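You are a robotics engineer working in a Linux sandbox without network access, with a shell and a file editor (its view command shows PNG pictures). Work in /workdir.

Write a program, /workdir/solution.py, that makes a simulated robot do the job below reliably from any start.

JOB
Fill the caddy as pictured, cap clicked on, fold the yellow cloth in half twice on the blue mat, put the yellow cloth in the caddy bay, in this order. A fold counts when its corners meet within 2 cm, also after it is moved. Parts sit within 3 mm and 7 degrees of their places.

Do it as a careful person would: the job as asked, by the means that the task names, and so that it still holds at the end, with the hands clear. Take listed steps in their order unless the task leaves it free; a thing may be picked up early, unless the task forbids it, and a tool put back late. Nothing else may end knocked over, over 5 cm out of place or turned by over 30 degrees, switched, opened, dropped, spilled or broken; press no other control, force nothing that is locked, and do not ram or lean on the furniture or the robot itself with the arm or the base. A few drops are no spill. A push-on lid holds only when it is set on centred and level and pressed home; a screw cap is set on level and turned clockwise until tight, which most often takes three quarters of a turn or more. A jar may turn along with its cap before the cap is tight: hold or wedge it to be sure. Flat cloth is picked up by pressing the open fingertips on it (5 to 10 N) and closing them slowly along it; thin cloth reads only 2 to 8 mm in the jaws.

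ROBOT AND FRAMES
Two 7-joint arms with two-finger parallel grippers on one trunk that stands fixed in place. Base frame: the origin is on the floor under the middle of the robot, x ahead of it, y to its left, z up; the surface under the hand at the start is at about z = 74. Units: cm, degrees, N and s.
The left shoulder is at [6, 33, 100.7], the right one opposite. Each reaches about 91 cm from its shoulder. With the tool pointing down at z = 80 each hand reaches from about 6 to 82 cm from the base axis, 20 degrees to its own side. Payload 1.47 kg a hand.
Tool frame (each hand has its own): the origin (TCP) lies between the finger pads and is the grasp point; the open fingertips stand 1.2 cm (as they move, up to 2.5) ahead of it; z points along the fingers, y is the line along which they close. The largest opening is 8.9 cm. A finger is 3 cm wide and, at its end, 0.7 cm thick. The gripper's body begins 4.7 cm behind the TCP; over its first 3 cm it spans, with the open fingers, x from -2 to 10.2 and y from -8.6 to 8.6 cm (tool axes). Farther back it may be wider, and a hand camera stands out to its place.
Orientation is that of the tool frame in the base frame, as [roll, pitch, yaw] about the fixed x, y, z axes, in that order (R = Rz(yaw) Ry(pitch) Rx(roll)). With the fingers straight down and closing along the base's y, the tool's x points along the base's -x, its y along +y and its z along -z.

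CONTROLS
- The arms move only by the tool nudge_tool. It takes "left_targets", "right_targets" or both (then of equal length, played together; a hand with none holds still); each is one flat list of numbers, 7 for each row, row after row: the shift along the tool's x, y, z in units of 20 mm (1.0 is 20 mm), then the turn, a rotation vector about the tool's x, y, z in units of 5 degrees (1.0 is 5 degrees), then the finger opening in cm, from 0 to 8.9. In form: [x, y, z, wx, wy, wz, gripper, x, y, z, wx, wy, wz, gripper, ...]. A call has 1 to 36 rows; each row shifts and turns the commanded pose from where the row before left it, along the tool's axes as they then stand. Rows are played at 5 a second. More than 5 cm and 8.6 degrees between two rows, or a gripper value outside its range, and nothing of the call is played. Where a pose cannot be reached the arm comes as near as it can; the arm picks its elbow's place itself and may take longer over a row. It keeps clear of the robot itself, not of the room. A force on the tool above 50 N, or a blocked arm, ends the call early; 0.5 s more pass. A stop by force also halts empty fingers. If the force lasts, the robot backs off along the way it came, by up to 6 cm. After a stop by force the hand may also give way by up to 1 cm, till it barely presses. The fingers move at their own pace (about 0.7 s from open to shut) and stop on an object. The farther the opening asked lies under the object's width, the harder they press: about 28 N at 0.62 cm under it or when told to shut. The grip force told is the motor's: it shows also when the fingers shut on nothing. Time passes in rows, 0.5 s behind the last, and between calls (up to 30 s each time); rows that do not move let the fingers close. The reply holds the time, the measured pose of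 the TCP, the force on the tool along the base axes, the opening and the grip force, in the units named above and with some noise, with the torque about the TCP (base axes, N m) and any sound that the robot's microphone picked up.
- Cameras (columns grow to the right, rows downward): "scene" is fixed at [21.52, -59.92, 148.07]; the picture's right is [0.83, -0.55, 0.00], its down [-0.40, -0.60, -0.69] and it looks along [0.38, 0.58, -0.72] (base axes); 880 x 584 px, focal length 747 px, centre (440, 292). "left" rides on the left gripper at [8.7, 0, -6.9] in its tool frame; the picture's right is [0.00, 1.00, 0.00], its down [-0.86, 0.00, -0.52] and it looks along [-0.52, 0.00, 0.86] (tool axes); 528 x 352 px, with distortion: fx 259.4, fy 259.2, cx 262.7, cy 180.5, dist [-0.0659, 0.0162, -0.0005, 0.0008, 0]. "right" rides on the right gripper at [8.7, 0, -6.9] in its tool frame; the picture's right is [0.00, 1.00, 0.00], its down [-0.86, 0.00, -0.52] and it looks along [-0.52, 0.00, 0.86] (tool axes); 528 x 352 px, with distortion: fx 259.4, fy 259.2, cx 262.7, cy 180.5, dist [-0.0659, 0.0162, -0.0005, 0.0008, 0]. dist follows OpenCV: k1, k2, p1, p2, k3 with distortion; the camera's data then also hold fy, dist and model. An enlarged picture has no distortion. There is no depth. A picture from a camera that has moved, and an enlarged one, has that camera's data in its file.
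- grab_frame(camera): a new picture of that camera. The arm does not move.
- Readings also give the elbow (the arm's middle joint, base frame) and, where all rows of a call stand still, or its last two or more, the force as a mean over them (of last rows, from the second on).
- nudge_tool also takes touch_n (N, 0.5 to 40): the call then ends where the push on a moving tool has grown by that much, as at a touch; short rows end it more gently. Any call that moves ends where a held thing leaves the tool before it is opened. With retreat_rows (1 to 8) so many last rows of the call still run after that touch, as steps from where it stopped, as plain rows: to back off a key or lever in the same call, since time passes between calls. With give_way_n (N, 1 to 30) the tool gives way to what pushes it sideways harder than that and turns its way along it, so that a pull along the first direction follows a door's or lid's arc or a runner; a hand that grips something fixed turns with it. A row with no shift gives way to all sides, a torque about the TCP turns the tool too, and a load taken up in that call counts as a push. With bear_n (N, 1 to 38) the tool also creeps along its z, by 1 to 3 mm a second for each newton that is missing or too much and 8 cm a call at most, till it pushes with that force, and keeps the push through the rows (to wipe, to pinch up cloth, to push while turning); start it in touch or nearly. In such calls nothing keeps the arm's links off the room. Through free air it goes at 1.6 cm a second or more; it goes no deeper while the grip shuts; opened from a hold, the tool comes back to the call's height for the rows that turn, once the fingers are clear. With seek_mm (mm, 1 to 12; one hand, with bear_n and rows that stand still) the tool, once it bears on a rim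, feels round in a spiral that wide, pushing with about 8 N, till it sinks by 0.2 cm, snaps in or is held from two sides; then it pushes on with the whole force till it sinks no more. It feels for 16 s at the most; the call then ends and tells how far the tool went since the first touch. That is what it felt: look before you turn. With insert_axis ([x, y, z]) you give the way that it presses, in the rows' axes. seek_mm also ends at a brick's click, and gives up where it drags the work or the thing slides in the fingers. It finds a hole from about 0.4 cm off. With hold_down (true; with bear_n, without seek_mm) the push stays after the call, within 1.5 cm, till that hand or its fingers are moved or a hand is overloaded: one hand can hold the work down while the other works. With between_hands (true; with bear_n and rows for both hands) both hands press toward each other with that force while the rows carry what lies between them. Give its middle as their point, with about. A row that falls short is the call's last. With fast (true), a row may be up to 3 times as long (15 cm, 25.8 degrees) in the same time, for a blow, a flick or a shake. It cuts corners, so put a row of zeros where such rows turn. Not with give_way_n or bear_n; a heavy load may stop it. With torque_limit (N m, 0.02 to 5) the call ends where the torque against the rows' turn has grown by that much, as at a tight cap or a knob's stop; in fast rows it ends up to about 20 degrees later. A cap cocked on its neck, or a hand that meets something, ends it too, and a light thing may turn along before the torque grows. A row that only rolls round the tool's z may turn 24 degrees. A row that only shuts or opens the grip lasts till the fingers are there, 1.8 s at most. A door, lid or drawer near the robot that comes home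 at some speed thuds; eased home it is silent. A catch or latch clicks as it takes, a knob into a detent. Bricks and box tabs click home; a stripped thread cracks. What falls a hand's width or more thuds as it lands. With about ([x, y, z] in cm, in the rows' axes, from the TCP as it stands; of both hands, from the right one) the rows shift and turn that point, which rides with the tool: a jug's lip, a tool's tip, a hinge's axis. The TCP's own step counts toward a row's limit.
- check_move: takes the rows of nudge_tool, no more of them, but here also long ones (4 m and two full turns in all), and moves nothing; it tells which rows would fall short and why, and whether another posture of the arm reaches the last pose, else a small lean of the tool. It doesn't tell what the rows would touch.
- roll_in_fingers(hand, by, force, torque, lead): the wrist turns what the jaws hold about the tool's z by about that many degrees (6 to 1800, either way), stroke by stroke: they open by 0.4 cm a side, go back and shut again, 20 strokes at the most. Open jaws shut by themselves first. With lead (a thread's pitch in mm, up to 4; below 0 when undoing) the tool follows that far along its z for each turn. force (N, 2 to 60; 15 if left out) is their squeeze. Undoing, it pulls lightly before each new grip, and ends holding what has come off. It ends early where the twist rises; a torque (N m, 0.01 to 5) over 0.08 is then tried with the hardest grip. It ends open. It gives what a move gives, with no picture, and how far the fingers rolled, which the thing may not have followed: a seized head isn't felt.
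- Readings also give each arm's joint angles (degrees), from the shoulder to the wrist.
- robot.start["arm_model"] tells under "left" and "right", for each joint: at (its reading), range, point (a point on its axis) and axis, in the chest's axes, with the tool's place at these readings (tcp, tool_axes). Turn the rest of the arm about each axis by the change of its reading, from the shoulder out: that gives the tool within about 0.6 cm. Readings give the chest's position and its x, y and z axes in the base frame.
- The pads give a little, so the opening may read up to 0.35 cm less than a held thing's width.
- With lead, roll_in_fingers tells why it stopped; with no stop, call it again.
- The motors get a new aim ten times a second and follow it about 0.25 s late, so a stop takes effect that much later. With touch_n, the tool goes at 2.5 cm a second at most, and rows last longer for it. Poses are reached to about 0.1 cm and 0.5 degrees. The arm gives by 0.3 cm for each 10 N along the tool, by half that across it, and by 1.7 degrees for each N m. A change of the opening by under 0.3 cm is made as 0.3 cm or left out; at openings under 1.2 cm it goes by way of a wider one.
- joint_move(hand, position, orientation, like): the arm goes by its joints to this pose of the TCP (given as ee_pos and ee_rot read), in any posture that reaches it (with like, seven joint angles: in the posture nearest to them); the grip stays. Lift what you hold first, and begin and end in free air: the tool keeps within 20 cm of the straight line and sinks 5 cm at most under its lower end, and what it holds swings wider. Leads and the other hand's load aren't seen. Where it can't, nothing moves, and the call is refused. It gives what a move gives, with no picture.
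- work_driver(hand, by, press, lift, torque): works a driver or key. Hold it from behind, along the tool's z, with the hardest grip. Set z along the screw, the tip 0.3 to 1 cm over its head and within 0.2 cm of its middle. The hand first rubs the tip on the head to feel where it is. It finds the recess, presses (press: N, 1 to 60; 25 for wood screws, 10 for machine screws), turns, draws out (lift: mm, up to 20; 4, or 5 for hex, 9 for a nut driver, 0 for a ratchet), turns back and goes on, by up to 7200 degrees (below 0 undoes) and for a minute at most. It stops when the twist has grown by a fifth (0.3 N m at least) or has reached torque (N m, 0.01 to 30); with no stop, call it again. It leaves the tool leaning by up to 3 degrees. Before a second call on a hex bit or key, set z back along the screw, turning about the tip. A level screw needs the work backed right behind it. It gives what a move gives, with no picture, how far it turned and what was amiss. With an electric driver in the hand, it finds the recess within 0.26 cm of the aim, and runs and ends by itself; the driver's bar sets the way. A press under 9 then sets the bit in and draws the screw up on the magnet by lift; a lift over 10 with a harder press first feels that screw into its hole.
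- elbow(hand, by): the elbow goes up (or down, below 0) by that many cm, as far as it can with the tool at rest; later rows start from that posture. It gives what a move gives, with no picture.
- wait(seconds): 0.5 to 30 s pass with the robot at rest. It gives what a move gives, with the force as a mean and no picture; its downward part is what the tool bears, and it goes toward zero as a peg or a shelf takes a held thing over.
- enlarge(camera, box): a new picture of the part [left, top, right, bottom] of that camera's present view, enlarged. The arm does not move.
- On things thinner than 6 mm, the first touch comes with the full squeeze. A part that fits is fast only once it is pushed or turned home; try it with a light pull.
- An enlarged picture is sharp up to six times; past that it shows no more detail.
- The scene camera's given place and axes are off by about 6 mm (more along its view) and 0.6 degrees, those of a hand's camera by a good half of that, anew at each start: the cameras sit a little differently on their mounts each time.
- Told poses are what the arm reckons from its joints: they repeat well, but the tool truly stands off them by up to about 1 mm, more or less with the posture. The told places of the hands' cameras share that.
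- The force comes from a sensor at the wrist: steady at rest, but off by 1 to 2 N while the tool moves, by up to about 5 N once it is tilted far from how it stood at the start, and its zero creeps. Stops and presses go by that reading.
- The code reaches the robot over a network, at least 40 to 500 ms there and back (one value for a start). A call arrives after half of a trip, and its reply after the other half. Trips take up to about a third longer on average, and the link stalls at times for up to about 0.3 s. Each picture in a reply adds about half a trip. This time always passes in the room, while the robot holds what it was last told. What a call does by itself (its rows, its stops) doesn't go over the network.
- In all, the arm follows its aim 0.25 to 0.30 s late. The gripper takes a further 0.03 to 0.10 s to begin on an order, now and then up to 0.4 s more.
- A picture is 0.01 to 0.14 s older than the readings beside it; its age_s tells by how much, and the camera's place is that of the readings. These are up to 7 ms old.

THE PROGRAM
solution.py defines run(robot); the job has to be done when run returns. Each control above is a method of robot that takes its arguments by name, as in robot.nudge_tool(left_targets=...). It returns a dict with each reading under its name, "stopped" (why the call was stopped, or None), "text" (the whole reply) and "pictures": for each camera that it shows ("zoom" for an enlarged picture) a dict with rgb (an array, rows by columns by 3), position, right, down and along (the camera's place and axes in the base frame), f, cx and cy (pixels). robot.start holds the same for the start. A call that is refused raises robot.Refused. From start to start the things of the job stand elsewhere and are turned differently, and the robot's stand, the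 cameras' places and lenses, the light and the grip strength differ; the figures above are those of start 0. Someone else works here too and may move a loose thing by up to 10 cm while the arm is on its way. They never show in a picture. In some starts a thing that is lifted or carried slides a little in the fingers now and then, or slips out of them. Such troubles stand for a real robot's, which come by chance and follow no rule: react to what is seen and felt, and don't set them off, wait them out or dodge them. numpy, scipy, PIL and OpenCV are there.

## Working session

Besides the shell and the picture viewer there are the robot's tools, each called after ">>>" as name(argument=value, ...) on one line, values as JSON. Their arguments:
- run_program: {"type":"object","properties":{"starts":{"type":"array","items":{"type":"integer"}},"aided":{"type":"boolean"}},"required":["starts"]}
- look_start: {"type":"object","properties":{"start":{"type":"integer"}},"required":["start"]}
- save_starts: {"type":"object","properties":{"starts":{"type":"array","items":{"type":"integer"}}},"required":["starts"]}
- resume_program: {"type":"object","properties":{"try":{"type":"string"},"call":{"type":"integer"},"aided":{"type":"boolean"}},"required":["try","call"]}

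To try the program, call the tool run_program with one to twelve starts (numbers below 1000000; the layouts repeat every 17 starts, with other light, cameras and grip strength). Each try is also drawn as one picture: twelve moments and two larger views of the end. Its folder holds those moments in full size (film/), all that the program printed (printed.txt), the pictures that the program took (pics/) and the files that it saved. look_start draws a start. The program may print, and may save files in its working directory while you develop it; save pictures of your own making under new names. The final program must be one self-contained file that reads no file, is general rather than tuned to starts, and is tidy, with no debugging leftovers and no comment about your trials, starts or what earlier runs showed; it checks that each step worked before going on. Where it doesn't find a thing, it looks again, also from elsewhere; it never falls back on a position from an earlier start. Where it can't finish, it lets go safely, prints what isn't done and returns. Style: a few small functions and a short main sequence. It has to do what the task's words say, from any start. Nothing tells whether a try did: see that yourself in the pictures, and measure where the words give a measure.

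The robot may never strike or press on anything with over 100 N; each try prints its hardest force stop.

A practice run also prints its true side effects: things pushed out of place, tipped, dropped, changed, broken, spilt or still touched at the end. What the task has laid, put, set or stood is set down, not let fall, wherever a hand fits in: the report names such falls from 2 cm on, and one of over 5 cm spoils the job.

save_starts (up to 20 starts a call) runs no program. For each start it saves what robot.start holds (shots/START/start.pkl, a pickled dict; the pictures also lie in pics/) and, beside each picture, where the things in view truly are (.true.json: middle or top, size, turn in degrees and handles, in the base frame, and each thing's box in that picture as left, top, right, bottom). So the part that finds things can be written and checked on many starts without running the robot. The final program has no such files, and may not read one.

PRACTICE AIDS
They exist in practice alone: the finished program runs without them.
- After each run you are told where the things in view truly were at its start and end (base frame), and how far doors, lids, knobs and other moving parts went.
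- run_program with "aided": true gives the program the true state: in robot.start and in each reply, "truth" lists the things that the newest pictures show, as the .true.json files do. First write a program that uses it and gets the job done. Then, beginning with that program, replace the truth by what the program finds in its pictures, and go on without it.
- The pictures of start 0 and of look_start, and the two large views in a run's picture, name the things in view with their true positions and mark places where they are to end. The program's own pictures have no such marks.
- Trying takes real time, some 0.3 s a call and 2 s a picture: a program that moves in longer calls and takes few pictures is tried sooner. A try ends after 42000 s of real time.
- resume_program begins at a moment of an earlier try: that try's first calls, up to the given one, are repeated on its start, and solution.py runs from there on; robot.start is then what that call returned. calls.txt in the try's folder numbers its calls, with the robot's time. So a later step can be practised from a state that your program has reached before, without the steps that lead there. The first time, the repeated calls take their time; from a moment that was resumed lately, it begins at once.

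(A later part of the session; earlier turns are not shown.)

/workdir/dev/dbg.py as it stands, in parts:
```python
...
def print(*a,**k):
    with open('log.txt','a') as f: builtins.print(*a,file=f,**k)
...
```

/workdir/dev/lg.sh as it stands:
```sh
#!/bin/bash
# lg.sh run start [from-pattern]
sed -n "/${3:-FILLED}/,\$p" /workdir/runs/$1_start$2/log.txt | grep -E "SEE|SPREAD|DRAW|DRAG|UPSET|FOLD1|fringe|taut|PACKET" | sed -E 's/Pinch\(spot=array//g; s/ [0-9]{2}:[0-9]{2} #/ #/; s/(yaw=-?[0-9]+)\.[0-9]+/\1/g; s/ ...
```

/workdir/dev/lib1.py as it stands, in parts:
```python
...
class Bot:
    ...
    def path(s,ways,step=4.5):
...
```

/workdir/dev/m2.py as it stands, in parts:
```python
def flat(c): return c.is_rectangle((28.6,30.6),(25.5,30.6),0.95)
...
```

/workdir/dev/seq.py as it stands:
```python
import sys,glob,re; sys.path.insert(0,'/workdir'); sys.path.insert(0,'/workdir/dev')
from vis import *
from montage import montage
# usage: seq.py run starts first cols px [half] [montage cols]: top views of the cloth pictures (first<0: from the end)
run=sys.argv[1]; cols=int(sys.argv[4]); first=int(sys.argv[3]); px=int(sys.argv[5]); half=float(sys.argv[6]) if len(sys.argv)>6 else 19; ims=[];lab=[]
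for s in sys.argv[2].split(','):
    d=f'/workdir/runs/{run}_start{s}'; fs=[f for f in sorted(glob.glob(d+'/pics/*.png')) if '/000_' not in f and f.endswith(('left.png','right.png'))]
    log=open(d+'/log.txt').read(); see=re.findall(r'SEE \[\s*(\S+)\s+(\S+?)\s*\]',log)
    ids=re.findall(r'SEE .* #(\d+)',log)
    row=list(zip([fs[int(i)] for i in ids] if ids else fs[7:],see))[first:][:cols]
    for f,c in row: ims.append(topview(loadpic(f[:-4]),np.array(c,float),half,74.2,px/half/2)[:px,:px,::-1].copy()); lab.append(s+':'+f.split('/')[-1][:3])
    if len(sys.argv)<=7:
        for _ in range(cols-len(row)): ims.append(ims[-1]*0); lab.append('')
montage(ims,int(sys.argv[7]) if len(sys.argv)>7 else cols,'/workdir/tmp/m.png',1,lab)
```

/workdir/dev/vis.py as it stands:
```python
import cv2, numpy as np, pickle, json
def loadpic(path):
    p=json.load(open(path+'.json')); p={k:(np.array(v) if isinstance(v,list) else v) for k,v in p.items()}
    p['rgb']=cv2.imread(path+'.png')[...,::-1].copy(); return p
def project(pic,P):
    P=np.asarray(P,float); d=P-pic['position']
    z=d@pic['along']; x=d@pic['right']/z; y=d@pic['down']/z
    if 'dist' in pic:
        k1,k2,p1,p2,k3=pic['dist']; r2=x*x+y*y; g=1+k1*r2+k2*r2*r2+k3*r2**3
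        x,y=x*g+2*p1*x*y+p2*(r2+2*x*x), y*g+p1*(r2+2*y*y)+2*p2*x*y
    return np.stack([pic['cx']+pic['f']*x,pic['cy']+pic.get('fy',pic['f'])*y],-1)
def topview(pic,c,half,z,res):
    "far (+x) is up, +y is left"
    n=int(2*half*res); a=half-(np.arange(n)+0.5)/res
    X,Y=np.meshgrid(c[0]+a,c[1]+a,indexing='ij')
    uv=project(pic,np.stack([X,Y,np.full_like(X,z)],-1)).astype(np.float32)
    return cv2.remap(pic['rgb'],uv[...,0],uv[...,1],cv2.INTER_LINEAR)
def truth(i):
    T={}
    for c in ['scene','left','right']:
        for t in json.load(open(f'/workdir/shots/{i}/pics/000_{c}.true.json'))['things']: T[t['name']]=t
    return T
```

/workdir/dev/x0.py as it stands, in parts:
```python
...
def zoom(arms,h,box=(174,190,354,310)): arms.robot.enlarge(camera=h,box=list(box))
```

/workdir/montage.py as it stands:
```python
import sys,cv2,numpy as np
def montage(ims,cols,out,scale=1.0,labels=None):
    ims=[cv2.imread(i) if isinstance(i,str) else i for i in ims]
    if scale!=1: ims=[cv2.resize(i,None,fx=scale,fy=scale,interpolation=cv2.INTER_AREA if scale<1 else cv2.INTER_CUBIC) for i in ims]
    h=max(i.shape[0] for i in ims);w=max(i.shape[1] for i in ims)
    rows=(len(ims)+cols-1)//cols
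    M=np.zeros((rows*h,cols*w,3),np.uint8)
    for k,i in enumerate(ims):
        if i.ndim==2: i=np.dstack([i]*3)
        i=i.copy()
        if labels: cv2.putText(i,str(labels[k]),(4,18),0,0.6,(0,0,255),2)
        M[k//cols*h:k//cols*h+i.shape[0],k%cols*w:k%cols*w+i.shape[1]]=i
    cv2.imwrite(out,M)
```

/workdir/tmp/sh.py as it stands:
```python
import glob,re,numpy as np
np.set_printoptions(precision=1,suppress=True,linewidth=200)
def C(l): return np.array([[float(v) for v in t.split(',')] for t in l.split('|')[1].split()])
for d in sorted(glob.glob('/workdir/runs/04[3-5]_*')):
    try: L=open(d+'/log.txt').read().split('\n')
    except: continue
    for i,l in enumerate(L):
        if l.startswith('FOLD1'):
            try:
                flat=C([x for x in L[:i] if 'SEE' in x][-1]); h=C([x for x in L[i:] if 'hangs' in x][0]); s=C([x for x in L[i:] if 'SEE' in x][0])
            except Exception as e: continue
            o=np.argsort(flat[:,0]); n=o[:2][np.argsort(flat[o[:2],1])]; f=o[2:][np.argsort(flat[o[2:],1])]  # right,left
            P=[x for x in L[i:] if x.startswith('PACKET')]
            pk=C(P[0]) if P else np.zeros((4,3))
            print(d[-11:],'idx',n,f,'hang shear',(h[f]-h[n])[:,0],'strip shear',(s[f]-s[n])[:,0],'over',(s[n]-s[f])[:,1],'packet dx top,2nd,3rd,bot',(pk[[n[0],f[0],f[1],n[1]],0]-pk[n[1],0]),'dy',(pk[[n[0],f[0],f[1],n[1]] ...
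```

View /workdir/tmp/m.png

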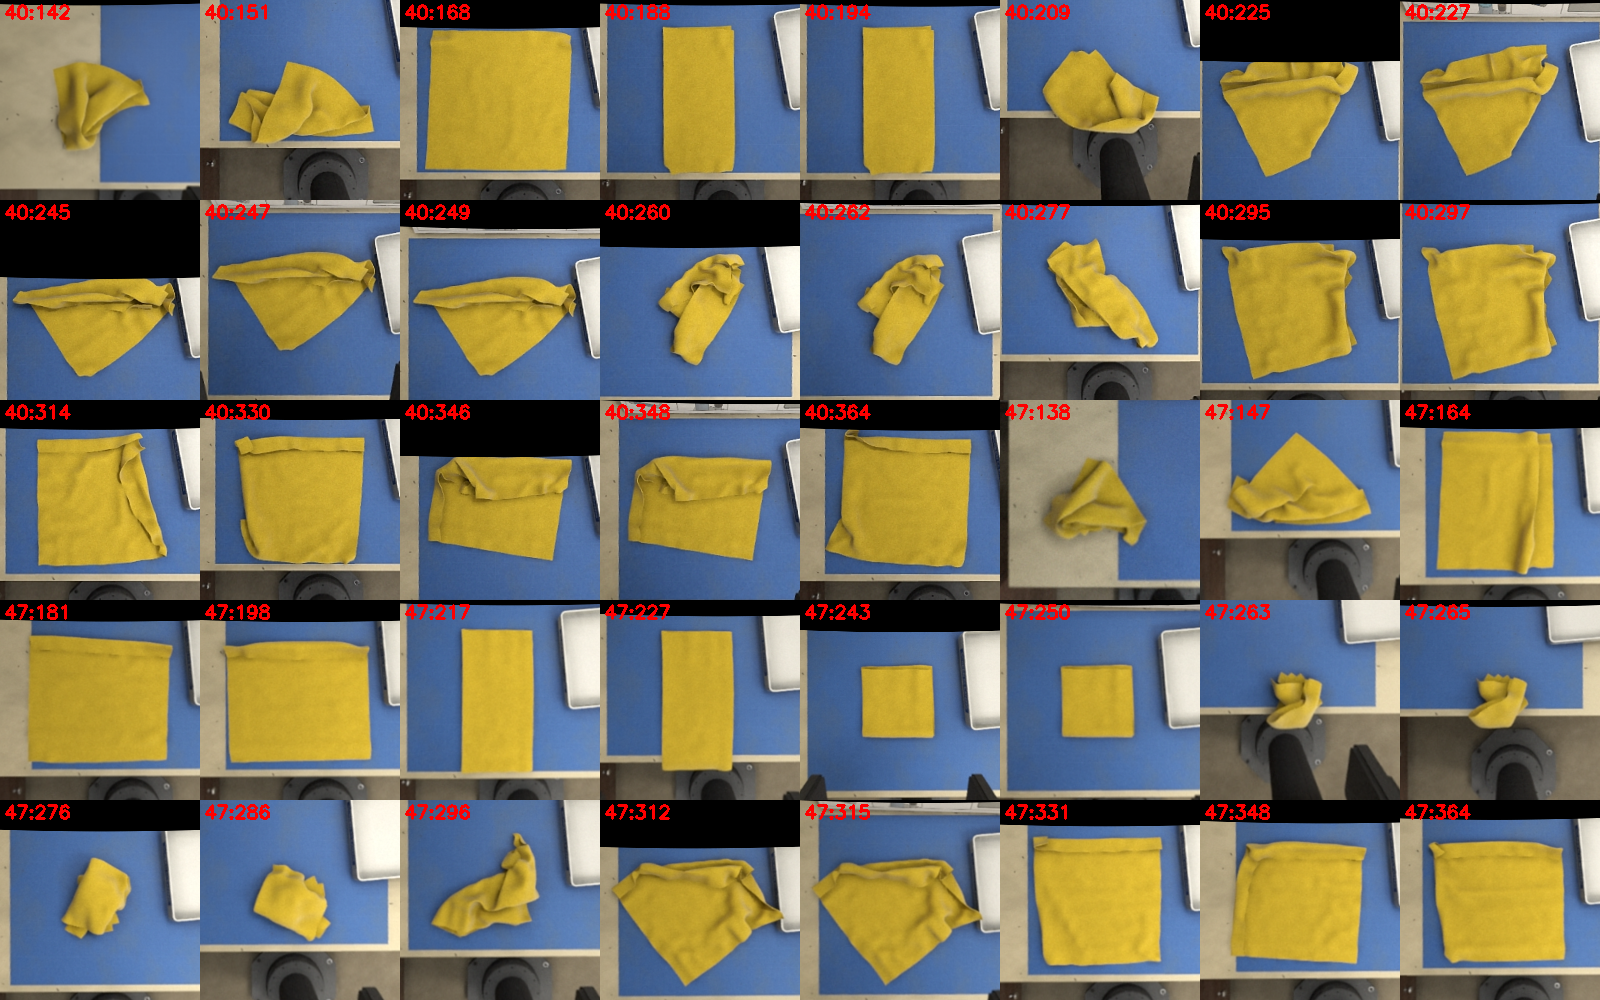

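```bash
cd /workdir; for s in 41 42 46; do echo "== $s"; dev/lg.sh 046 $s | sed -E 's/ (area|full|turn)//g; s/yaw=//g' | cut -c1-110 | head -34; done;  python3 dev/seq.py 046 41,42,46 0 16 200 21 8
```

```text
== 41
 SEE 61.39 38.84 190 w 21.74 d 15.05 0.58 22.4 208.2 #34
DRAG 58.39, 29.41, 10, 0., 0. 36.38 -4.12
 SEE 46.08 11.85 431 w 25.48 d 28.05 0.60 43.9 226.4 #35
SPREAD -60 doubt -1.30 61.09, 14.36, 58, 0., 0., 41.41, -0.62, 25, 0., 0. 90, 90 24.73
 taut 25.45 
 SEE 51.1 11.51 741 w 29.42 d 27.86 0.90 -2.9 262.7 #36
SPREAD 180 doubt -2.02 40.35, 25. , 91, 0., 0., 40.88, -1.42, 92, 0., 0. 90, 90 26.42
 taut 26.48 
 SEE 49.82 10.32 760 w 29.93 d 26.32 0.96 -0.7 299.4 #37
FOLD1 {'left': 51.63, 23.09, 91, 0., 0., 'right': 50.82, -2.54, 90, 0., 0.}
 SEE 50.76 9.91 423 w 14.57 d 30.01 0.96 0.3 335.8 #38
 SEE 47.39 9.94 419 w 14.61 d 29.79 0.96 -0.1 355.7 #39
 SEE 55.1 9.93 210 w 14.75 d 14.74 0.96 0.9 382.0 #40
PACKET pose 47.29 9.94 -0.14 strip 30.00 14.57 extent 0.47 -7.41 15.29 7.42 
 fringe 6.46 
UPSET the second fold is not even l w8.87 f0 Fz0 r w8.87 f0 Fz1 
 SEE 55.1 9.88 209 w 14.70 d 14.79 0.96 0.9 391.8 #41
DRAW right 61.23, 5.2 , 1, 0., 0.
 SEE 49.9 3.66 180 w 14.28 d 16.93 0.74 22.6 413.3 #42
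SPREAD -60 doubt 2.08 57.18, 0.73, -47, 0., 0., 43.01, 5.83, -1, 0., 0. 90, 90 15.05
UPSET stopped in row 13 right hand: the force on the tool passed its limit at 53 N the readings are from after
 SEE 50.2 3.94 183 w 14.57 d 16.93 0.74 18.6 434.3 #43
SPREAD -60 doubt 1.68 57.13, 0.78, -48, 0., 0., 42.85, 6.35, -12, 0., 0. 90, 90 15.33
UPSET stopped in row 14 right hand: the force on the tool passed its limit at 53 N the readings are from after
 SEE 50.2 3.93 183 w 14.55 d 16.98 0.74 18.6 455.5 #44
DRAW left 57.49, 2.53, 23, 0., 0.
 SEE 12.38 -26.12 0 w 0.00 d 0.00 0.00 0.0 483.1 #45
 SEE 19.38 -4.62 0 w 0.00 d 0.00 0.00 0.0 488.5 #46
 SEE 19.38 -30.62 0 w 0.00 d 0.00 0.00 0.0 493.8 #47
 SEE 14.38 -47.62 0 w 0.00 d 0.00 0.00 0.0 495.7 #48
 SEE 24.38 5.38 0 w 0.00 d 0.00 0.00 0.0 500.2 #49
 SEE 27.38 -52.62 0 w 0.00 d 0.00 0.00 0.0 505.0 #50
 SEE 11.38 -22.62 0 w 0.00 d 0.00 0.00 0.0 508.5 #51
== 42
 SEE 76.66 21.2 224 w 22.28 d 16.33 0.61 -21.0 218.6 #32
 SEE 76.53 21.52 233 w 22.50 d 16.37 0.63 -19.7 220.2 #33
DRAG 66.79, 15.99, -24, 0., 0. 50.62 -0.88
 SEE 63.74 13.08 424 w 21.72 d 28.39 0.68 28.8 235.7 #34
SPREAD -60 doubt -0.42 78.24, 11.08, -56, 13.33, -19.96, 55.17, 2.51, 15, 0., 0. 0, 90 24.61
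UPSET the cloth is not in the fingers l w0.15 f26 Fz-0 r w0.25 f26 Fz0 
 SEE 67.95 11.64 173 w 11.33 d 23.49 0.65 -17.0 269.6 #35
DRAW left 63.72, 16.25, -33, 0., 0.
 SEE 59.89 10.26 183 w 20.52 d 12.90 0.69 -21.0 306.7 #36
SPREAD -60 doubt -0.31 66.56, 17.24, 71, 0., 0., 60.98, 2.57, 66, 0., 0. 90, 90 15.69
 taut 15.07 
UPSET stopped in row 20 right hand: the force on the tool passed its limit at 50 N the readings are from after
 SEE 65.1 10.97 588 w 26.22 d 28.50 0.78 7.2 347.2 #37
SPREAD -60 doubt 0.50 77.79, 4.67, -67, 13.18, -32.42, 59.2 , 1.62, -12, 0., 0. 0, 90 18.84
 taut 17.52 
 SEE 69.59 12.56 605 w 29.09 d 24.49 0.85 -5.9 387.6 #38
 SEE 69.59 12.62 604 w 29.18 d 24.42 0.84 -5.3 389.2 #39
SPREAD 180 doubt -1.03 62.32, 26.41, 80, 0., 0., 59.59, 0.19, 95, 0., 0. 90, 90 26.35
 taut 26.50 
 SEE 65.1 14.04 753 w 29.49 d 26.29 0.97 -1.0 425.5 #40
FOLD1 {'left': 67.39, 26.61, 89, 0., 0., 'right': 66.5 , 0.89, 88, 0.11, 5. }
 SEE 66.02 9.77 421 w 14.60 d 30.10 0.95 -0.0 467.0 #41
 SEE 62.52 9.65 422 w 14.77 d 29.99 0.95 -0.1 486.5 #42
 SEE 70.53 9.53 211 w 15.04 d 14.75 0.95 1.6 523.6 #43
PACKET pose 62.47 9.65 -0.07 strip 30.09 14.59 extent 0.67 -7.81 15.36 7.61 
 fringe 6.34 
UPSET the second fold is not even l w8.83 f0 Fz0 r w8.87 f0 Fz-0 
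 SEE 70.59 9.66 210 w 15.00 d 14.64 0.95 1.5 534.4 #44
DRAW left 64.48, 14.17, 2, 0., 0.
 SEE 56.95 9.85 168 w 15.86 d 13.80 0.76 13.9 563.4 #45
DRAW left 59.33, 16.87, 86, 0., 0.
 SEE 55.83 9.99 257 w 26.73 d 14.54 0.66 -31.3 598.2 #46
SPREAD -60 doubt -0.06 61.72, 11.31, 80, 0., 0., 51.99, -0.69, 3, 0., 0. 90, 90 15.44
 taut 14.82 
== 46
 SEE 69.55 31.89 188 w 20.25 d 15.16 0.61 6.9 245.7 #39
DRAG 64.09, 24.29, -0, 0., 0. 40.88 3.91
 SEE 54.84 19.23 359 w 33.56 d 16.87 0.63 -15.8 263.7 #40
SPREAD -60 doubt -0.89 61.38, 22.38, 82, 0., 0., 45.37, 7.27, 19, 0., 0. 90, 90 22.01
UPSET the cloth is not in the fingers l w0.00 f23 Fz0 r w0.29 f6 Fz-1 
 SEE 55.7 18.46 358 w 32.99 d 17.47 0.62 -14.6 292.9 #41
SPREAD -60 doubt -0.93 62.86, 21.28, 73, 0., 0., 45.45, 6.78, 18, 0., 0. 90, 90 22.65
UPSET stopped in row 3 left hand: the held thing left the tool; the commanded pose is now the measured one l w
 SEE 56.7 18.09 342 w 31.06 d 18.14 0.60 -16.7 321.1 #42
DRAW left 54.51, 32.24, 135, 0., 0.
 SEE 51.13 19.44 356 w 30.48 d 16.69 0.69 -25.0 359.1 #43
SPREAD -60 doubt -1.29 58.94, 23.08, 65, 0., 0., 43.64, 9.3 , 43, 0., 0. 90, 90 20.58
 taut 20.34 
 SEE 62.99 20.94 521 w 28.32 d 24.62 0.74 -23.0 394.6 #44
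 SEE 63.01 20.96 515 w 28.31 d 24.67 0.73 -23.5 395.9 #45
SPREAD 180 doubt -0.75 67.33, 7.88, 12, 0., 0., 48.45, 15.08, -28, 0., 0. 90, 90 20.21
UPSET stopped in row 11 right hand: the force on the tool passed its limit at 51 N the readings are from after
 SEE 62.95 21.01 516 w 28.40 d 24.61 0.73 -22.8 419.6 #46
SPREAD 180 doubt -0.10 58.45, 32.18, 76, 0., 0., 49.2 , 13.07, 69, 0., 0. 90, 90 21.23
 taut 20.93 
 SEE 57.18 21.39 667 w 29.83 d 24.85 0.89 -5.6 453.5 #47
SPREAD 180 doubt -1.87 49.17, 34.76, 79, 0., 0., 46.04, 8.72, 86, 0., 0. 90, 90 26.22
 taut 26.95 
 SEE 56.29 18.5 729 w 29.92 d 26.32 0.92 1.9 486.2 #48
SPREAD 180 doubt -0.85 45.4 , 31.82, 91, 0., 0., 46.16, 5.23, 91, 0., 0. 90, 90 26.60
 taut 26.69 
 SEE 55.52 18.7 725 w 30.09 d 25.10 0.96 0.0 521.5 #49
FOLD1 {'left': 57.6, 31.3, 90, 0., 0., 'right': 57.46, 5.66, 90, 0., 0.}
 SEE 56.28 13.6 428 w 14.77 d 29.91 0.97 -0.8 559.6 #50
 SEE 52.66 13.48 415 w 14.75 d 29.37 0.95 -0.2 581.7 #51
 SEE 60.14 13.42 212 w 14.74 d 14.83 0.97 0.6 611.7 #52
PACKET pose 52.39 13.49 -0.22 strip 29.90 14.76 extent 0.42 -7.42 15.19 7.43 
 fringe 0.83 
 SEE 51.1 14.78 213 w 14.86 d 14.73 0.97 0.8 632.7 #53
```

View /workdir/tmp/m.png

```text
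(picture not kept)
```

```bash
cd /workdir; cat > dev/zs.py <<'E'
import sys,glob,re; sys.path.insert(0,'/workdir'); sys.path.insert(0,'/workdir/dev')
from vis import *
from montage import montage
ims=[];lab=[]
for s in sys.argv[2].split(','):
    d=f'/workdir/runs/{sys.argv[1]}_start{s}'; L=open(d+'/log.txt').read().split('\n')
    I=[k for k,l in enumerate(L) if 'fringe' in l]
    for f,i in zip(sorted(glob.glob(d+'/pics/*zoom.png')),I):
        c=np.array(re.findall(r'SEE \[\s*(\S+)\s+(\S+?)\s*\]','\n'.join(L[:i]))[-1],float); R=17
        im=topview(loadpic(f[:-4]),c,9,74.7,R)[...,::-1].copy()
        for q in [[float(v) for v in t.split(',')] for t in L[i].split('|')[1].split()]: cv2.circle(im,(int((9-(q[1]-c[1]))*R),int((9-(q[0]-c[0]))*R)),2,(255,0,0),-1)
        ims.append(im); lab.append(f'{s} f'+L[i].split()[1]+L[i].split('|')[2])
montage(ims,5,'/workdir/tmp/z.png',1,lab)
E
python3 dev/zs.py 046 34,41,42,45,46,47,49,50
```

```text
(no output)
```

View /workdir/tmp/z.png

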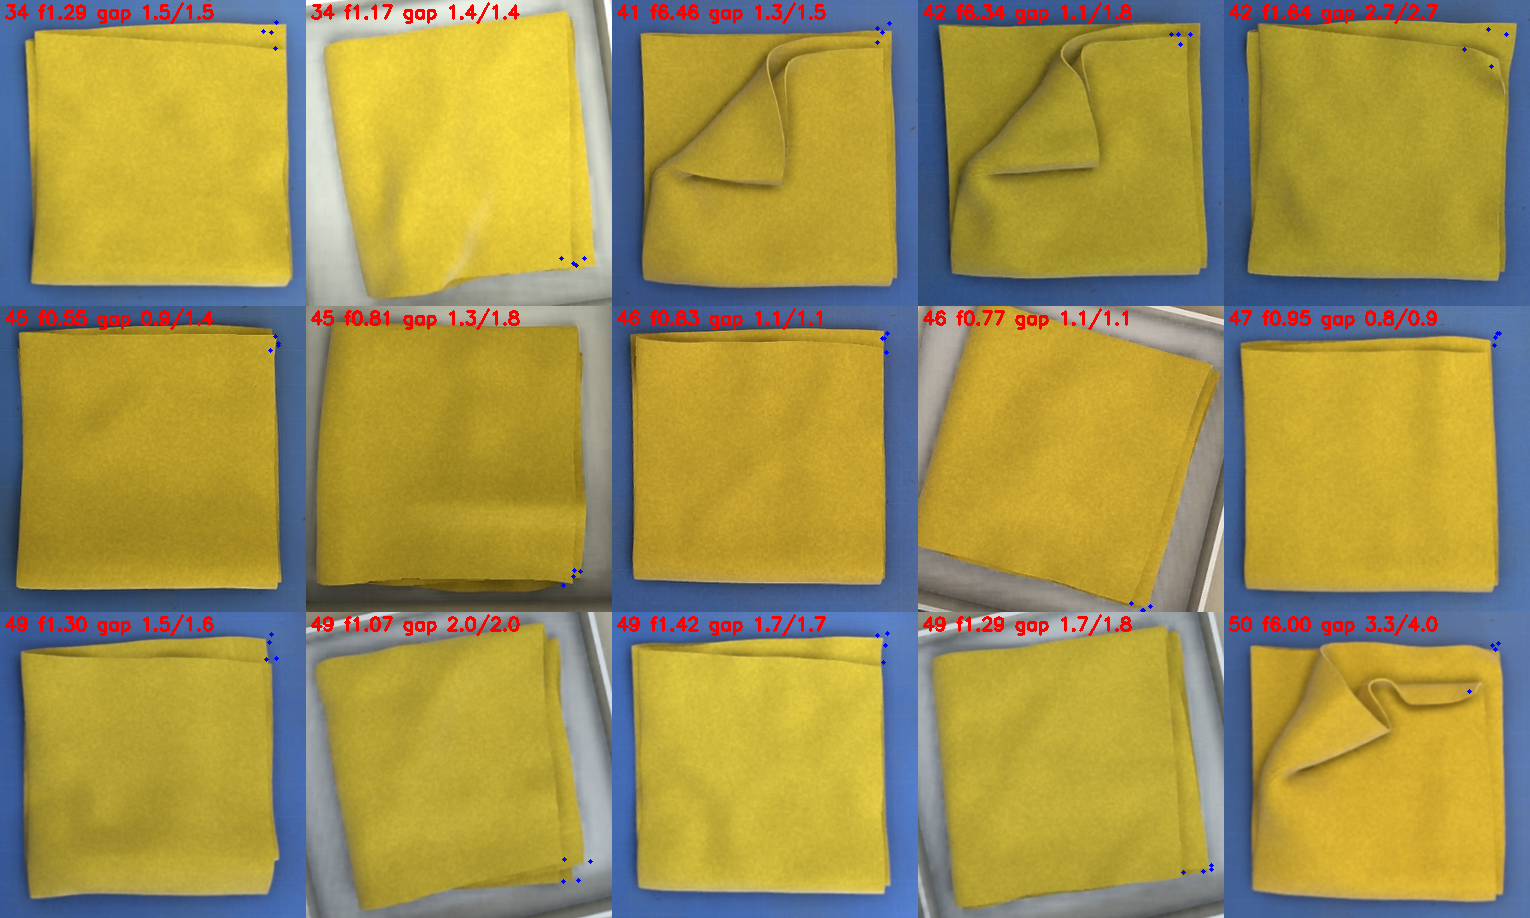

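```bash
cd /workdir; sed -i "s/04\[3-5\]_/046_/" tmp/sh.py; python3 tmp/sh.py | sed 's/hang shear/hs/; s/strip shear/ss/; s/packet dx top,2nd,3rd,bot/dx/'; for s in 40 41 42 46 47 49 50; do echo "== $s"; grep -A1 -E "^DRAW" runs/046_start$s/log.txt | grep pinched | cut -c1-40 | tr '\n' ';'; echo; grep placed runs/046_start$s/log.txt | cut -c1-170; done; grep -B3 -A3 "SEE \[ 12.38" runs/046_start41/log.txt | cut -c1-230; python3 - <<'E'
import sys,glob; sys.path.insert(0,'/workdir')
from montage import montage
fs=[f for f in sorted(glob.glob('/workdir/runs/046_start41/pics/*.png'))]
print([f.split('/')[-1] for f in fs[-14:]])
E
```

```text
046_start34 idx [1 0] [2 3] hs [-0.8 -0.5] ss [-0.7 -0.5] over [0.2 0.8] dx [-1.   0.5 -0.1  0. ] dy [-0.7 -0.8 -0.5  0. ]  1.5/1.5
046_start40 idx [1 0] [2 3] hs [-1.9 -1.1] ss [-2.4 -1. ] over [1.6 0.5] dx [0. 0. 0. 0.] dy [0. 0. 0. 0.] 
046_start41 idx [2 3] [1 0] hs [0.5 0.5] ss [0.5 0.4] over [0.5 0.6] dx [-0.8 -0.2  0.3  0. ] dy [ 0.  -0.3 -0.7  0. ]  1.3/1.5
046_start42 idx [0 1] [3 2] hs [0.2 0.1] ss [ 0.3 -0.3] over [ 1.4 -0.1] dx [-0.6  0.   0.   0. ] dy [-0.5 -1.1 -0.4  0. ]  1.1/1.8
046_start42 idx [3 2] [0 1] hs [-1.5 -1.8] ss [-1.5 -1.2] over [ 1.2 -1.6] dx [-2.2 -0.3 -1.2  0. ] dy [-0.2 -1.1  1.4  0. ]  2.7/2.7
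046_start45 idx [2 3] [1 0] hs [0.1 0.5] ss [0.3 0.2] over [0.1 0.7] dx [0.4 0.8 0.3 0. ] dy [-0.5 -0.3 -0.5  0. ]  0.9/1.4
046_start46 idx [0 3] [1 2] hs [-0.1  0. ] ss [-0.1 -0.1] over [0.3 0.2] dx [-0.8  0.3  0.   0. ] dy [-0.2 -0.3 -0.1  0. ]  1.1/1.1
046_start47 idx [0 3] [1 2] hs [0.3 0.3] ss [0.2 0.2] over [0.4 0.3] dx [-0.5  0.2  0.2  0. ] dy [ 0.1 -0.1 -0.2  0. ]  0.8/0.9
046_start49 idx [1 2] [0 3] hs [-1.1 -1.1] ss [-1.1 -1. ] over [0.5 0.3] dx [-1.   0.5 -0.9  0. ] dy [ 0.2 -0.1 -0.4  0. ]  1.5/1.6
046_start49 idx [1 0] [2 3] hs [-1.  -0.8] ss [-0.6 -0.8] over [0.5 0.6] dx [-1.6  0.1 -0.6  0. ] dy [-0.4 -0.6 -0.5  0. ]  1.7/1.7
046_start50 idx [2 3] [1 0] hs [0.6 0.4] ss [0.6 0.5] over [0.8 0.7] dx [-2.5  0.2  0.3  0. ] dy [ 1.5  0.2 -0.2  0. ]  3.3/4.0
046_start50 idx [2 1] [3 0] hs [0.8 0.3] ss [1.7 0.1] over [0.4 0.4] dx [-2.7 -0.2  0.1  0. ] dy [ 1.3 -0.2 -0.4  0. ]  3.3/4.0
== 40
  pinched l w0.45 f28 Fz-0 |73.0,4.7,0.2;  pinched r w0.32 f28 Fz0 |64.1,-5.0,1.1;  pinched l w0.35 f28 Fz-0 |59.3,1.4,1.7;
== 41
  pinched r w0.59 f18 Fz1 |62.6,5.1,1.5 ;  pinched l w0.32 f27 Fz-0 |59.3,-0.4,0.;
  placed r w0.27 f28 Fz1 [59.66  7.42 78.62 90.1  -0.8   0.1 ] |62.7,2.7,0.3 60.8,3.2,3.2 60.0,3.4,3.8 62.4,3.3,0.2| gap 2.8/4.5
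== 42
  pinched l w0.53 f3 Fz-0 |62.4,17.8,0.2;  pinched l w0.19 f26 Fz0 |75.3,3.6,1.4 ;  pinched l w0.40 f8 Fz0 |61.4,13.4,1.1 ;  pinched l w0.19 f25 Fz0 |76.0,2.5,2.5 ;
  placed l w0.28 f26 Fz0 [74.34  7.06 78.48 89.59 15.1  -0.01] |74.5,3.2,3.8 77.5,3.7,1.0 77.5,3.4,1.8 74.8,2.2,3.6| gap 3.1/4.1
  placed l w0.28 f26 Fz0 [74.37  6.81 78.51 86.87 15.33  0.17] |74.9,1.9,4.1 76.9,4.4,2.0 78.1,2.9,0.6 74.7,2.8,2.4| gap 3.4/4.8
== 46
  pinched l w0.29 f7 Fz-0 |53.9,34.1,0.3;  pinched r w0.29 f6 Fz-0 |55.5,-22.6,1.;  pinched l w0.29 f27 Fz0 |52.6,14.1,0.5;
  placed l w0.29 f28 Fz-0 [65.23 10.93 78.52 89.37 -9.7  -0.2 ] |64.7,6.7,3.6 65.7,6.5,3.9 67.1,6.3,0.5 67.2,6.6,0.2| gap 2.5/4.2
== 47
  pinched l w0.90 f26 Fz-1 |67.7,4.9,0.8;  pinched r w0.26 f27 Fz1 |49.0,2.1,0.2 ;  pinched r w0.32 f27 Fz1 |55.3,3.2,2.4 ;
  placed l w0.29 f26 Fz-0 [65.09  7.32 78.52 90.42 -7.9   0.24] |65.3,3.2,3.2 65.9,3.0,3.4 67.5,2.7,0.4 67.3,2.9,0.2| gap 2.3/3.6
== 49
  pinched r w0.20 f25 Fz-1 |63.0,-26.0,0;  pinched l w0.24 f25 Fz-0 |56.6,10.0,0.;
  placed l w0.28 f25 Fz-0 [65.38  9.74 78.58 90.91 -8.8  -0.04] |66.3,5.2,3.9 65.3,5.5,2.8 67.4,5.1,0.2 66.5,4.7,0.6| gap 2.1/3.9
  placed l w0.28 f25 Fz-0 [65.27  9.75 78.41 90.19 -9.   -0.13] |67.7,5.5,0.6 64.8,5.4,3.3 66.4,5.3,3.8 67.1,5.0,0.5| gap 2.9/4.0
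== 50
  pinched l w0.49 f28 Fz-0 |70.1,14.2,0.;  pinched l w0.03 f0 Fz-0 |69.2,16.4,0.3;  pinched l w0.00 f0 Fz-0 |69.8,18.0,0.4;  pinched l w0.32 f6 Fz-0 |70.7,19.7,0.5;  pinched l w0.28 f5 Fz-0 |54.2,23.5,2.2;
  placed l w0.28 f28 Fz0 [ 65.15  19.09  78.45  89.47 -15.9   -0.06] |68.0,14.5,0.6 67.9,14.9,0.2 63.2,16.1,1.7 65.9,14.7,2.9| gap 5.1/5.2
  SEE [50.2   3.93] area 183 w 14.55 d 16.98 full 0.741 turn 18.6 |60.6,0.7,0.2 60.1,0.5,0.5 59.5,0.2,0.8 54.7,1.0,0.2| gap 5.9/5.9 455.5 03:48 #44
DRAW left Pinch(spot=array([57.49,  2.53]), yaw=23.507467740771485, lean=array([0., 0.]))
  pinched l w0.32 f27 Fz-0 |59.3,-0.4,0.2 59.0,-0.5,0.4 58.9,1.7,1.3 55.1,0.3,0.2| gap 4.3/4.3
  SEE [ 12.38 -26.12] area 0 w 0.00 d 0.00 full 0.000 turn 0.0 |30.5,-6.0,-73.7 36.5,-1.4,-73.9 37.4,0.4,-73.1 40.2,-3.0,-73.9| gap 10.2/10.2 483.1 03:51 #45
  SEE [19.38 -4.62] area 0 w 0.00 d 0.00 full 0.000 turn 0.0 |30.5,-6.0,-73.7 36.5,-1.4,-73.9 37.4,0.4,-73.1 40.2,-3.0,-73.9| gap 10.2/10.2 488.5 03:51 #46
  SEE [ 19.38 -30.62] area 0 w 0.00 d 0.00 full 0.000 turn 0.0 |30.5,-6.0,-73.7 36.5,-1.4,-73.9 37.4,0.4,-73.1 40.2,-3.0,-73.9| gap 10.2/10.2 493.8 03:52 #47
  SEE [ 14.38 -47.62] area 0 w 0.00 d 0.00 full 0.000 turn 0.0 |30.5,-6.0,-73.7 36.5,-1.4,-73.9 37.4,0.4,-73.1 40.2,-3.0,-73.9| gap 10.2/10.2 495.7 03:52 #48
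['211_right.png', '225_right.png', '226_zoom.png', '231_right.png', '242_right.png', '254_right.png', '266_right.png', '279_right.png', '282_left.png', '285_right.png', '287_right.png', '291_left.png', '294_right.png', '296_right.png']
```

```bash
cd /workdir; cat > tmp/sh2.py <<'E'
import glob,re,sys,numpy as np
np.set_printoptions(precision=1,suppress=True,linewidth=200,floatmode='fixed',sign=' ')
def C(l): return np.array([[float(v) for v in t.split(',')] for t in l.split('|')[1].split()])
for d in sorted(glob.glob('/workdir/runs/%s_*'%sys.argv[1])):
    try: L=open(d+'/log.txt').read().split('\n')
    except: continue
    for i,l in enumerate(L):
        if l.startswith('FOLD1'):
            try:
                fl=[x for x in L[:i] if 'SEE' in x][-1]; flat=C(fl); 
                if 'hangs' not in ''.join(L[i:i+4]): continue
                s=C([x for x in L[i:] if 'SEE' in x][0])
            except Exception as e: continue
            sp=np.array(re.findall(r'spot=array\(\[\s*([-\d.]+)\s*,\s*([-\d.]+)',l),float)[::-1]; yw=np.radians(np.array(re.findall(r'yaw=([-\d.]+)',l),float)[::-1]-90)
            ln=[np.hypot(float(a),float(b)) for a,b in re.findall(r'lean=array\(\[\s*([-\d.]+)\s*,\s*([-\d.]+)',l)][::-1]
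            o=np.argsort(flat[:,0]); n=o[:2][np.argsort(flat[o[:2],1])]; f=o[2:][np.argsort(flat[o[2:],1])]
            fw=np.c_[np.cos(yw),np.sin(yw)]; dist=((sp-flat[n,:2])*fw).sum(1); ch=flat[n[1],:2]-flat[n[0],:2]
            skew=np.degrees(np.arctan2(ch[1],ch[0])-yw.mean())-90
            print(d[-11:].replace('_start',':'),'idx',n,'d(R,L)',dist,'zc',flat[n,2],'skew %4.1f'%skew,'lean %2.0f'%ln[0],'shear',(s[f]-s[n])[:,0],'over',(s[n]-s[f])[:,1],re.search(r'w \S+ d \S+ full \S+',fl)[0])
E
python3 tmp/sh2.py '04[56]'
```

```text
/045:0 idx [ 1  2] d(R,L) [ 14.8  14.8] zc [ 0.2  0.2] skew  2.2 lean  0 shear [-1.1 -1.1] over [ 0.7  0.5] w 28.91 d 26.24 full 0.958
/045:1 idx [ 2  3] d(R,L) [ 14.7  14.8] zc [ 0.2  0.1] skew -0.6 lean  0 shear [ 0.2  0.2] over [ 0.3  0.6] w 29.46 d 26.50 full 0.970
045:11 idx [ 0  3] d(R,L) [ 14.6  14.2] zc [ 0.2  1.5] skew -2.3 lean  0 shear [ 0.2  0.2] over [ 0.3  0.4] w 29.78 d 26.35 full 0.968
045:14 idx [ 0  3] d(R,L) [ 14.7  14.7] zc [ 0.2  0.3] skew -0.1 lean  3 shear [ 0.4  0.1] over [ 0.5 -0.1] w 29.76 d 25.40 full 0.959
045:16 idx [ 2  3] d(R,L) [ 14.8  14.7] zc [ 0.3  0.2] skew -1.3 lean  2 shear [ 0.6  0.5] over [ 0.5  0.2] w 29.53 d 26.26 full 0.975
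/045:2 idx [ 1  2] d(R,L) [ 14.6  14.5] zc [ 0.2  0.7] skew  1.1 lean  0 shear [-0.6 -0.7] over [ 0.4 -0.2] w 29.26 d 26.68 full 0.957
/045:3 idx [ 2  3] d(R,L) [ 14.6  14.7] zc [ 0.2  0.2] skew -1.3 lean  0 shear [ 0.4  0.3] over [ 0.3  0.3] w 29.80 d 26.30 full 0.973
/045:4 idx [ 2  3] d(R,L) [ 14.6  14.5] zc [ 0.2  0.2] skew -1.6 lean  0 shear [ 0.2  0.1] over [ 0.2  0.3] w 29.86 d 26.52 full 0.970
/045:5 idx [ 2  3] d(R,L) [ 14.6  14.3] zc [ 0.2  1.0] skew -0.5 lean  0 shear [ 0.2  0.0] over [ 0.1  0.3] w 29.29 d 26.59 full 0.983
/045:7 idx [ 1  0] d(R,L) [ 14.7  14.8] zc [ 0.3  0.2] skew  1.4 lean  0 shear [-0.8 -0.7] over [ 0.5  0.7] w 29.60 d 26.70 full 0.970
/045:8 idx [ 3  2] d(R,L) [ 14.3  14.6] zc [ 2.1  0.1] skew  2.5 lean 29 shear [-1.8 -1.2] over [ 2.1  1.4] w 29.53 d 26.55 full 0.965
/045:9 idx [ 1  2] d(R,L) [ 14.7  14.5] zc [ 0.4  0.5] skew  0.7 lean  0 shear [-0.4 -0.4] over [ 0.1  0.3] w 29.56 d 26.48 full 0.978
046:34 idx [ 1  0] d(R,L) [ 14.6  14.8] zc [ 0.2  0.1] skew  1.1 lean  0 shear [-0.7 -0.5] over [ 0.2  0.8] w 29.79 d 25.04 full 0.966
046:40 idx [ 1  0] d(R,L) [ 14.7  15.1] zc [ 0.4  0.2] skew  2.7 lean  0 shear [-2.4 -1.0] over [ 1.6  0.5] w 29.20 d 29.24 full 0.963
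046:41 idx [ 2  3] d(R,L) [ 14.4  14.7] zc [ 0.3  0.7] skew -2.1 lean  0 shear [ 0.5  0.4] over [ 0.5  0.6] w 29.93 d 26.32 full 0.964
046:42 idx [ 0  1] d(R,L) [ 14.6  14.8] zc [ 0.2  0.1] skew -0.6 lean  5 shear [ 0.3 -0.3] over [ 1.4 -0.1] w 29.49 d 26.29 full 0.971
046:42 idx [ 3  2] d(R,L) [ 14.7  14.8] zc [ 0.2  0.7] skew  0.9 lean 10 shear [-1.5 -1.2] over [ 1.2 -1.6] w 29.59 d 25.28 full 0.943
046:45 idx [ 2  3] d(R,L) [ 14.7  14.6] zc [ 0.2  0.9] skew -2.6 lean  0 shear [ 0.3  0.2] over [ 0.1  0.7] w 29.84 d 26.48 full 0.966
046:46 idx [ 0  3] d(R,L) [ 14.7  14.9] zc [ 0.2  0.1] skew -0.6 lean  0 shear [-0.1 -0.1] over [ 0.3  0.2] w 30.09 d 25.10 full 0.961
046:47 idx [ 0  3] d(R,L) [ 14.6  14.9] zc [ 0.2  0.2] skew -1.1 lean  0 shear [ 0.2  0.2] over [ 0.4  0.3] w 30.08 d 24.80 full 0.951
046:49 idx [ 1  2] d(R,L) [ 14.6  14.9] zc [ 0.2  0.2] skew  2.0 lean  0 shear [-1.1 -1.0] over [ 0.5  0.3] w 29.67 d 26.25 full 0.960
046:49 idx [ 1  0] d(R,L) [ 14.4  14.9] zc [ 0.3  0.2] skew  1.6 lean  0 shear [-0.6 -0.8] over [ 0.5  0.6] w 29.26 d 24.72 full 0.976
046:50 idx [ 2  3] d(R,L) [ 14.6  15.0] zc [ 0.7  0.1] skew -1.4 lean  3 shear [ 0.6  0.5] over [ 0.8  0.7] w 29.70 d 26.30 full 0.961
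046:50 idx [ 2  1] d(R,L) [ 14.4  14.7] zc [ 1.4  0.7] skew -0.7 lean  3 shear [ 1.7  0.1] over [ 0.4  0.4] w 29.67 d 26.48 full 0.948
```

```bash
cd /workdir; for d in runs/04[0-4]_*; do [ -f $d/log.txt ] || continue; p=$(grep -m1 -E "^LAYOUT|PARAM" $d/log.txt | cut -c1-120); g=$(grep -A2 -E "placed" $d/log.txt | grep -oE "gap [0-9./]+" | head -3 | tr '\n' ' '); [ -n "$g" ] && echo "${d#runs/} $p $g"; done | cut -c1-190 | tail -32
```

```text
040_start1 LAYOUT 1 {'zoom': 1, 'rounds': 6, 'lax': 1, 'off': 0, 'h': 5, 'setback': 1} edge 29.674999999999972 gap 29.5/29.5 gap 29.5/29.5 gap 29.5/29.5 
040_start11 LAYOUT 11 {'zoom': 1, 'rounds': 6, 'lax': 1, 'two': 1, 'h': 8} edge 49.62499999999997 gap 29.7/29.7 gap 29.7/29.7 gap 29.7/29.7 
040_start14 LAYOUT 14 {'zoom': 1, 'rounds': 6, 'lax': 1, 'off': 1.5, 'h': 10, 'setback': 1} edge 49.67499999999997 gap 29.7/29.7 gap 29.7/29.7 gap 29.7/29.7 
040_start16 LAYOUT 16 {'zoom': 1, 'rounds': 6, 'lax': 1, 'off': 1.5, 'h': 5, 'setback': 2.5} edge 39.62499999999997 gap 29.7/29.7 gap 29.7/29.7 gap 29.7/29.7 
040_start3 LAYOUT 3 {'zoom': 1, 'rounds': 6, 'lax': 1, 'off': 1.5, 'h': 7, 'setback': 2.5} edge 24.674999999999976 gap 29.5/29.5 gap 29.5/29.5 gap 29.5/29.5 
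040_start4 LAYOUT 4 {'zoom': 1, 'rounds': 6, 'lax': 1, 'two': 1, 'h': 8} edge 39.674999999999976 gap 29.5/29.5 gap 29.5/29.5 gap 29.5/29.5 
040_start5 LAYOUT 5 {'zoom': 1, 'rounds': 6, 'lax': 1, 'off': 0, 'h': 7, 'setback': 3.5} edge 39.67499999999997 gap 29.8/29.8 gap 29.8/29.8 gap 29.8/29.8 
040_start7 LAYOUT 7 {'zoom': 1, 'rounds': 6, 'lax': 1, 'off': 2.5, 'h': 7, 'setback': 1} edge 34.92499999999997 gap 29.4/29.4 gap 29.4/29.4 gap 29.4/29.4 
040_start8 LAYOUT 8 {'zoom': 1, 'rounds': 6, 'lax': 1, 'off': 1.5, 'h': 4, 'setback': 2.5} edge 49.67499999999997 gap 29.8/29.8 gap 29.8/29.8 gap 29.8/29.8 
040_start9 LAYOUT 9 {'zoom': 1, 'rounds': 6, 'lax': 1, 'off': 1.5, 'h': 5, 'setback': 3.5} edge 29.674999999999976 gap 29.3/29.3 gap 29.3/29.3 gap 29.3/29.3 
041_start0 LAYOUT 0 {'zoom': 1, 'rounds': 7, 'lax': 1, 'off': 1.5, 'h': 5, 'setback': 2.5} edge 34.72499999999997 gap 16.4/17.6 gap 9.8/11.7 gap 3.4/4.6 
041_start1 LAYOUT 1 {'zoom': 1, 'rounds': 7, 'lax': 1, 'off': 0, 'h': 5, 'setback': 1} edge 29.724999999999973 gap 14.6/15.8 gap 7.3/9.4 gap 1.1/3.3 
041_start11 LAYOUT 11 {'zoom': 1, 'rounds': 7, 'lax': 1, 'two': 1, 'h': 8} edge 49.67499999999997 gap 15.3/18.2 gap 8.4/11.6 gap 4.7/5.6 
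041_start14 LAYOUT 14 {'zoom': 1, 'rounds': 7, 'lax': 1, 'off': 1.5, 'h': 10, 'setback': 1} edge 49.67499999999997 gap 16.9/20.7 gap 9.3/12.5 gap 5.2/6.0 
041_start16 LAYOUT 16 {'zoom': 1, 'rounds': 7, 'lax': 1, 'off': 1.5, 'h': 5, 'setback': 2.5} edge 39.674999999999976 gap 17.3/18.3 gap 10.2/11.9 gap 2.9/4.7 
041_start2 LAYOUT 2 {'zoom': 1, 'rounds': 7, 'lax': 1, 'off': 2.5, 'h': 5, 'setback': 2.5} edge 39.574999999999974 gap 16.1/17.1 gap 9.1/10.8 gap 1.9/3.1 
041_start4 LAYOUT 4 {'zoom': 1, 'rounds': 7, 'lax': 1, 'two': 1, 'h': 8} edge 39.72499999999997 gap 15.1/18.0 gap 7.9/11.1 gap 2.0/3.6 
041_start7 LAYOUT 7 {'zoom': 1, 'rounds': 7, 'lax': 1, 'off': 2.5, 'h': 7, 'setback': 1} edge 34.87499999999997 gap 17.2/19.2 gap 9.9/12.7 gap 4.0/5.0 
041_start8 LAYOUT 8 {'zoom': 1, 'rounds': 7, 'lax': 1, 'off': 1.5, 'h': 4, 'setback': 2.5} edge 49.574999999999974 gap 16.0/16.7 gap 9.4/10.6 gap 1.9/3.8 
```

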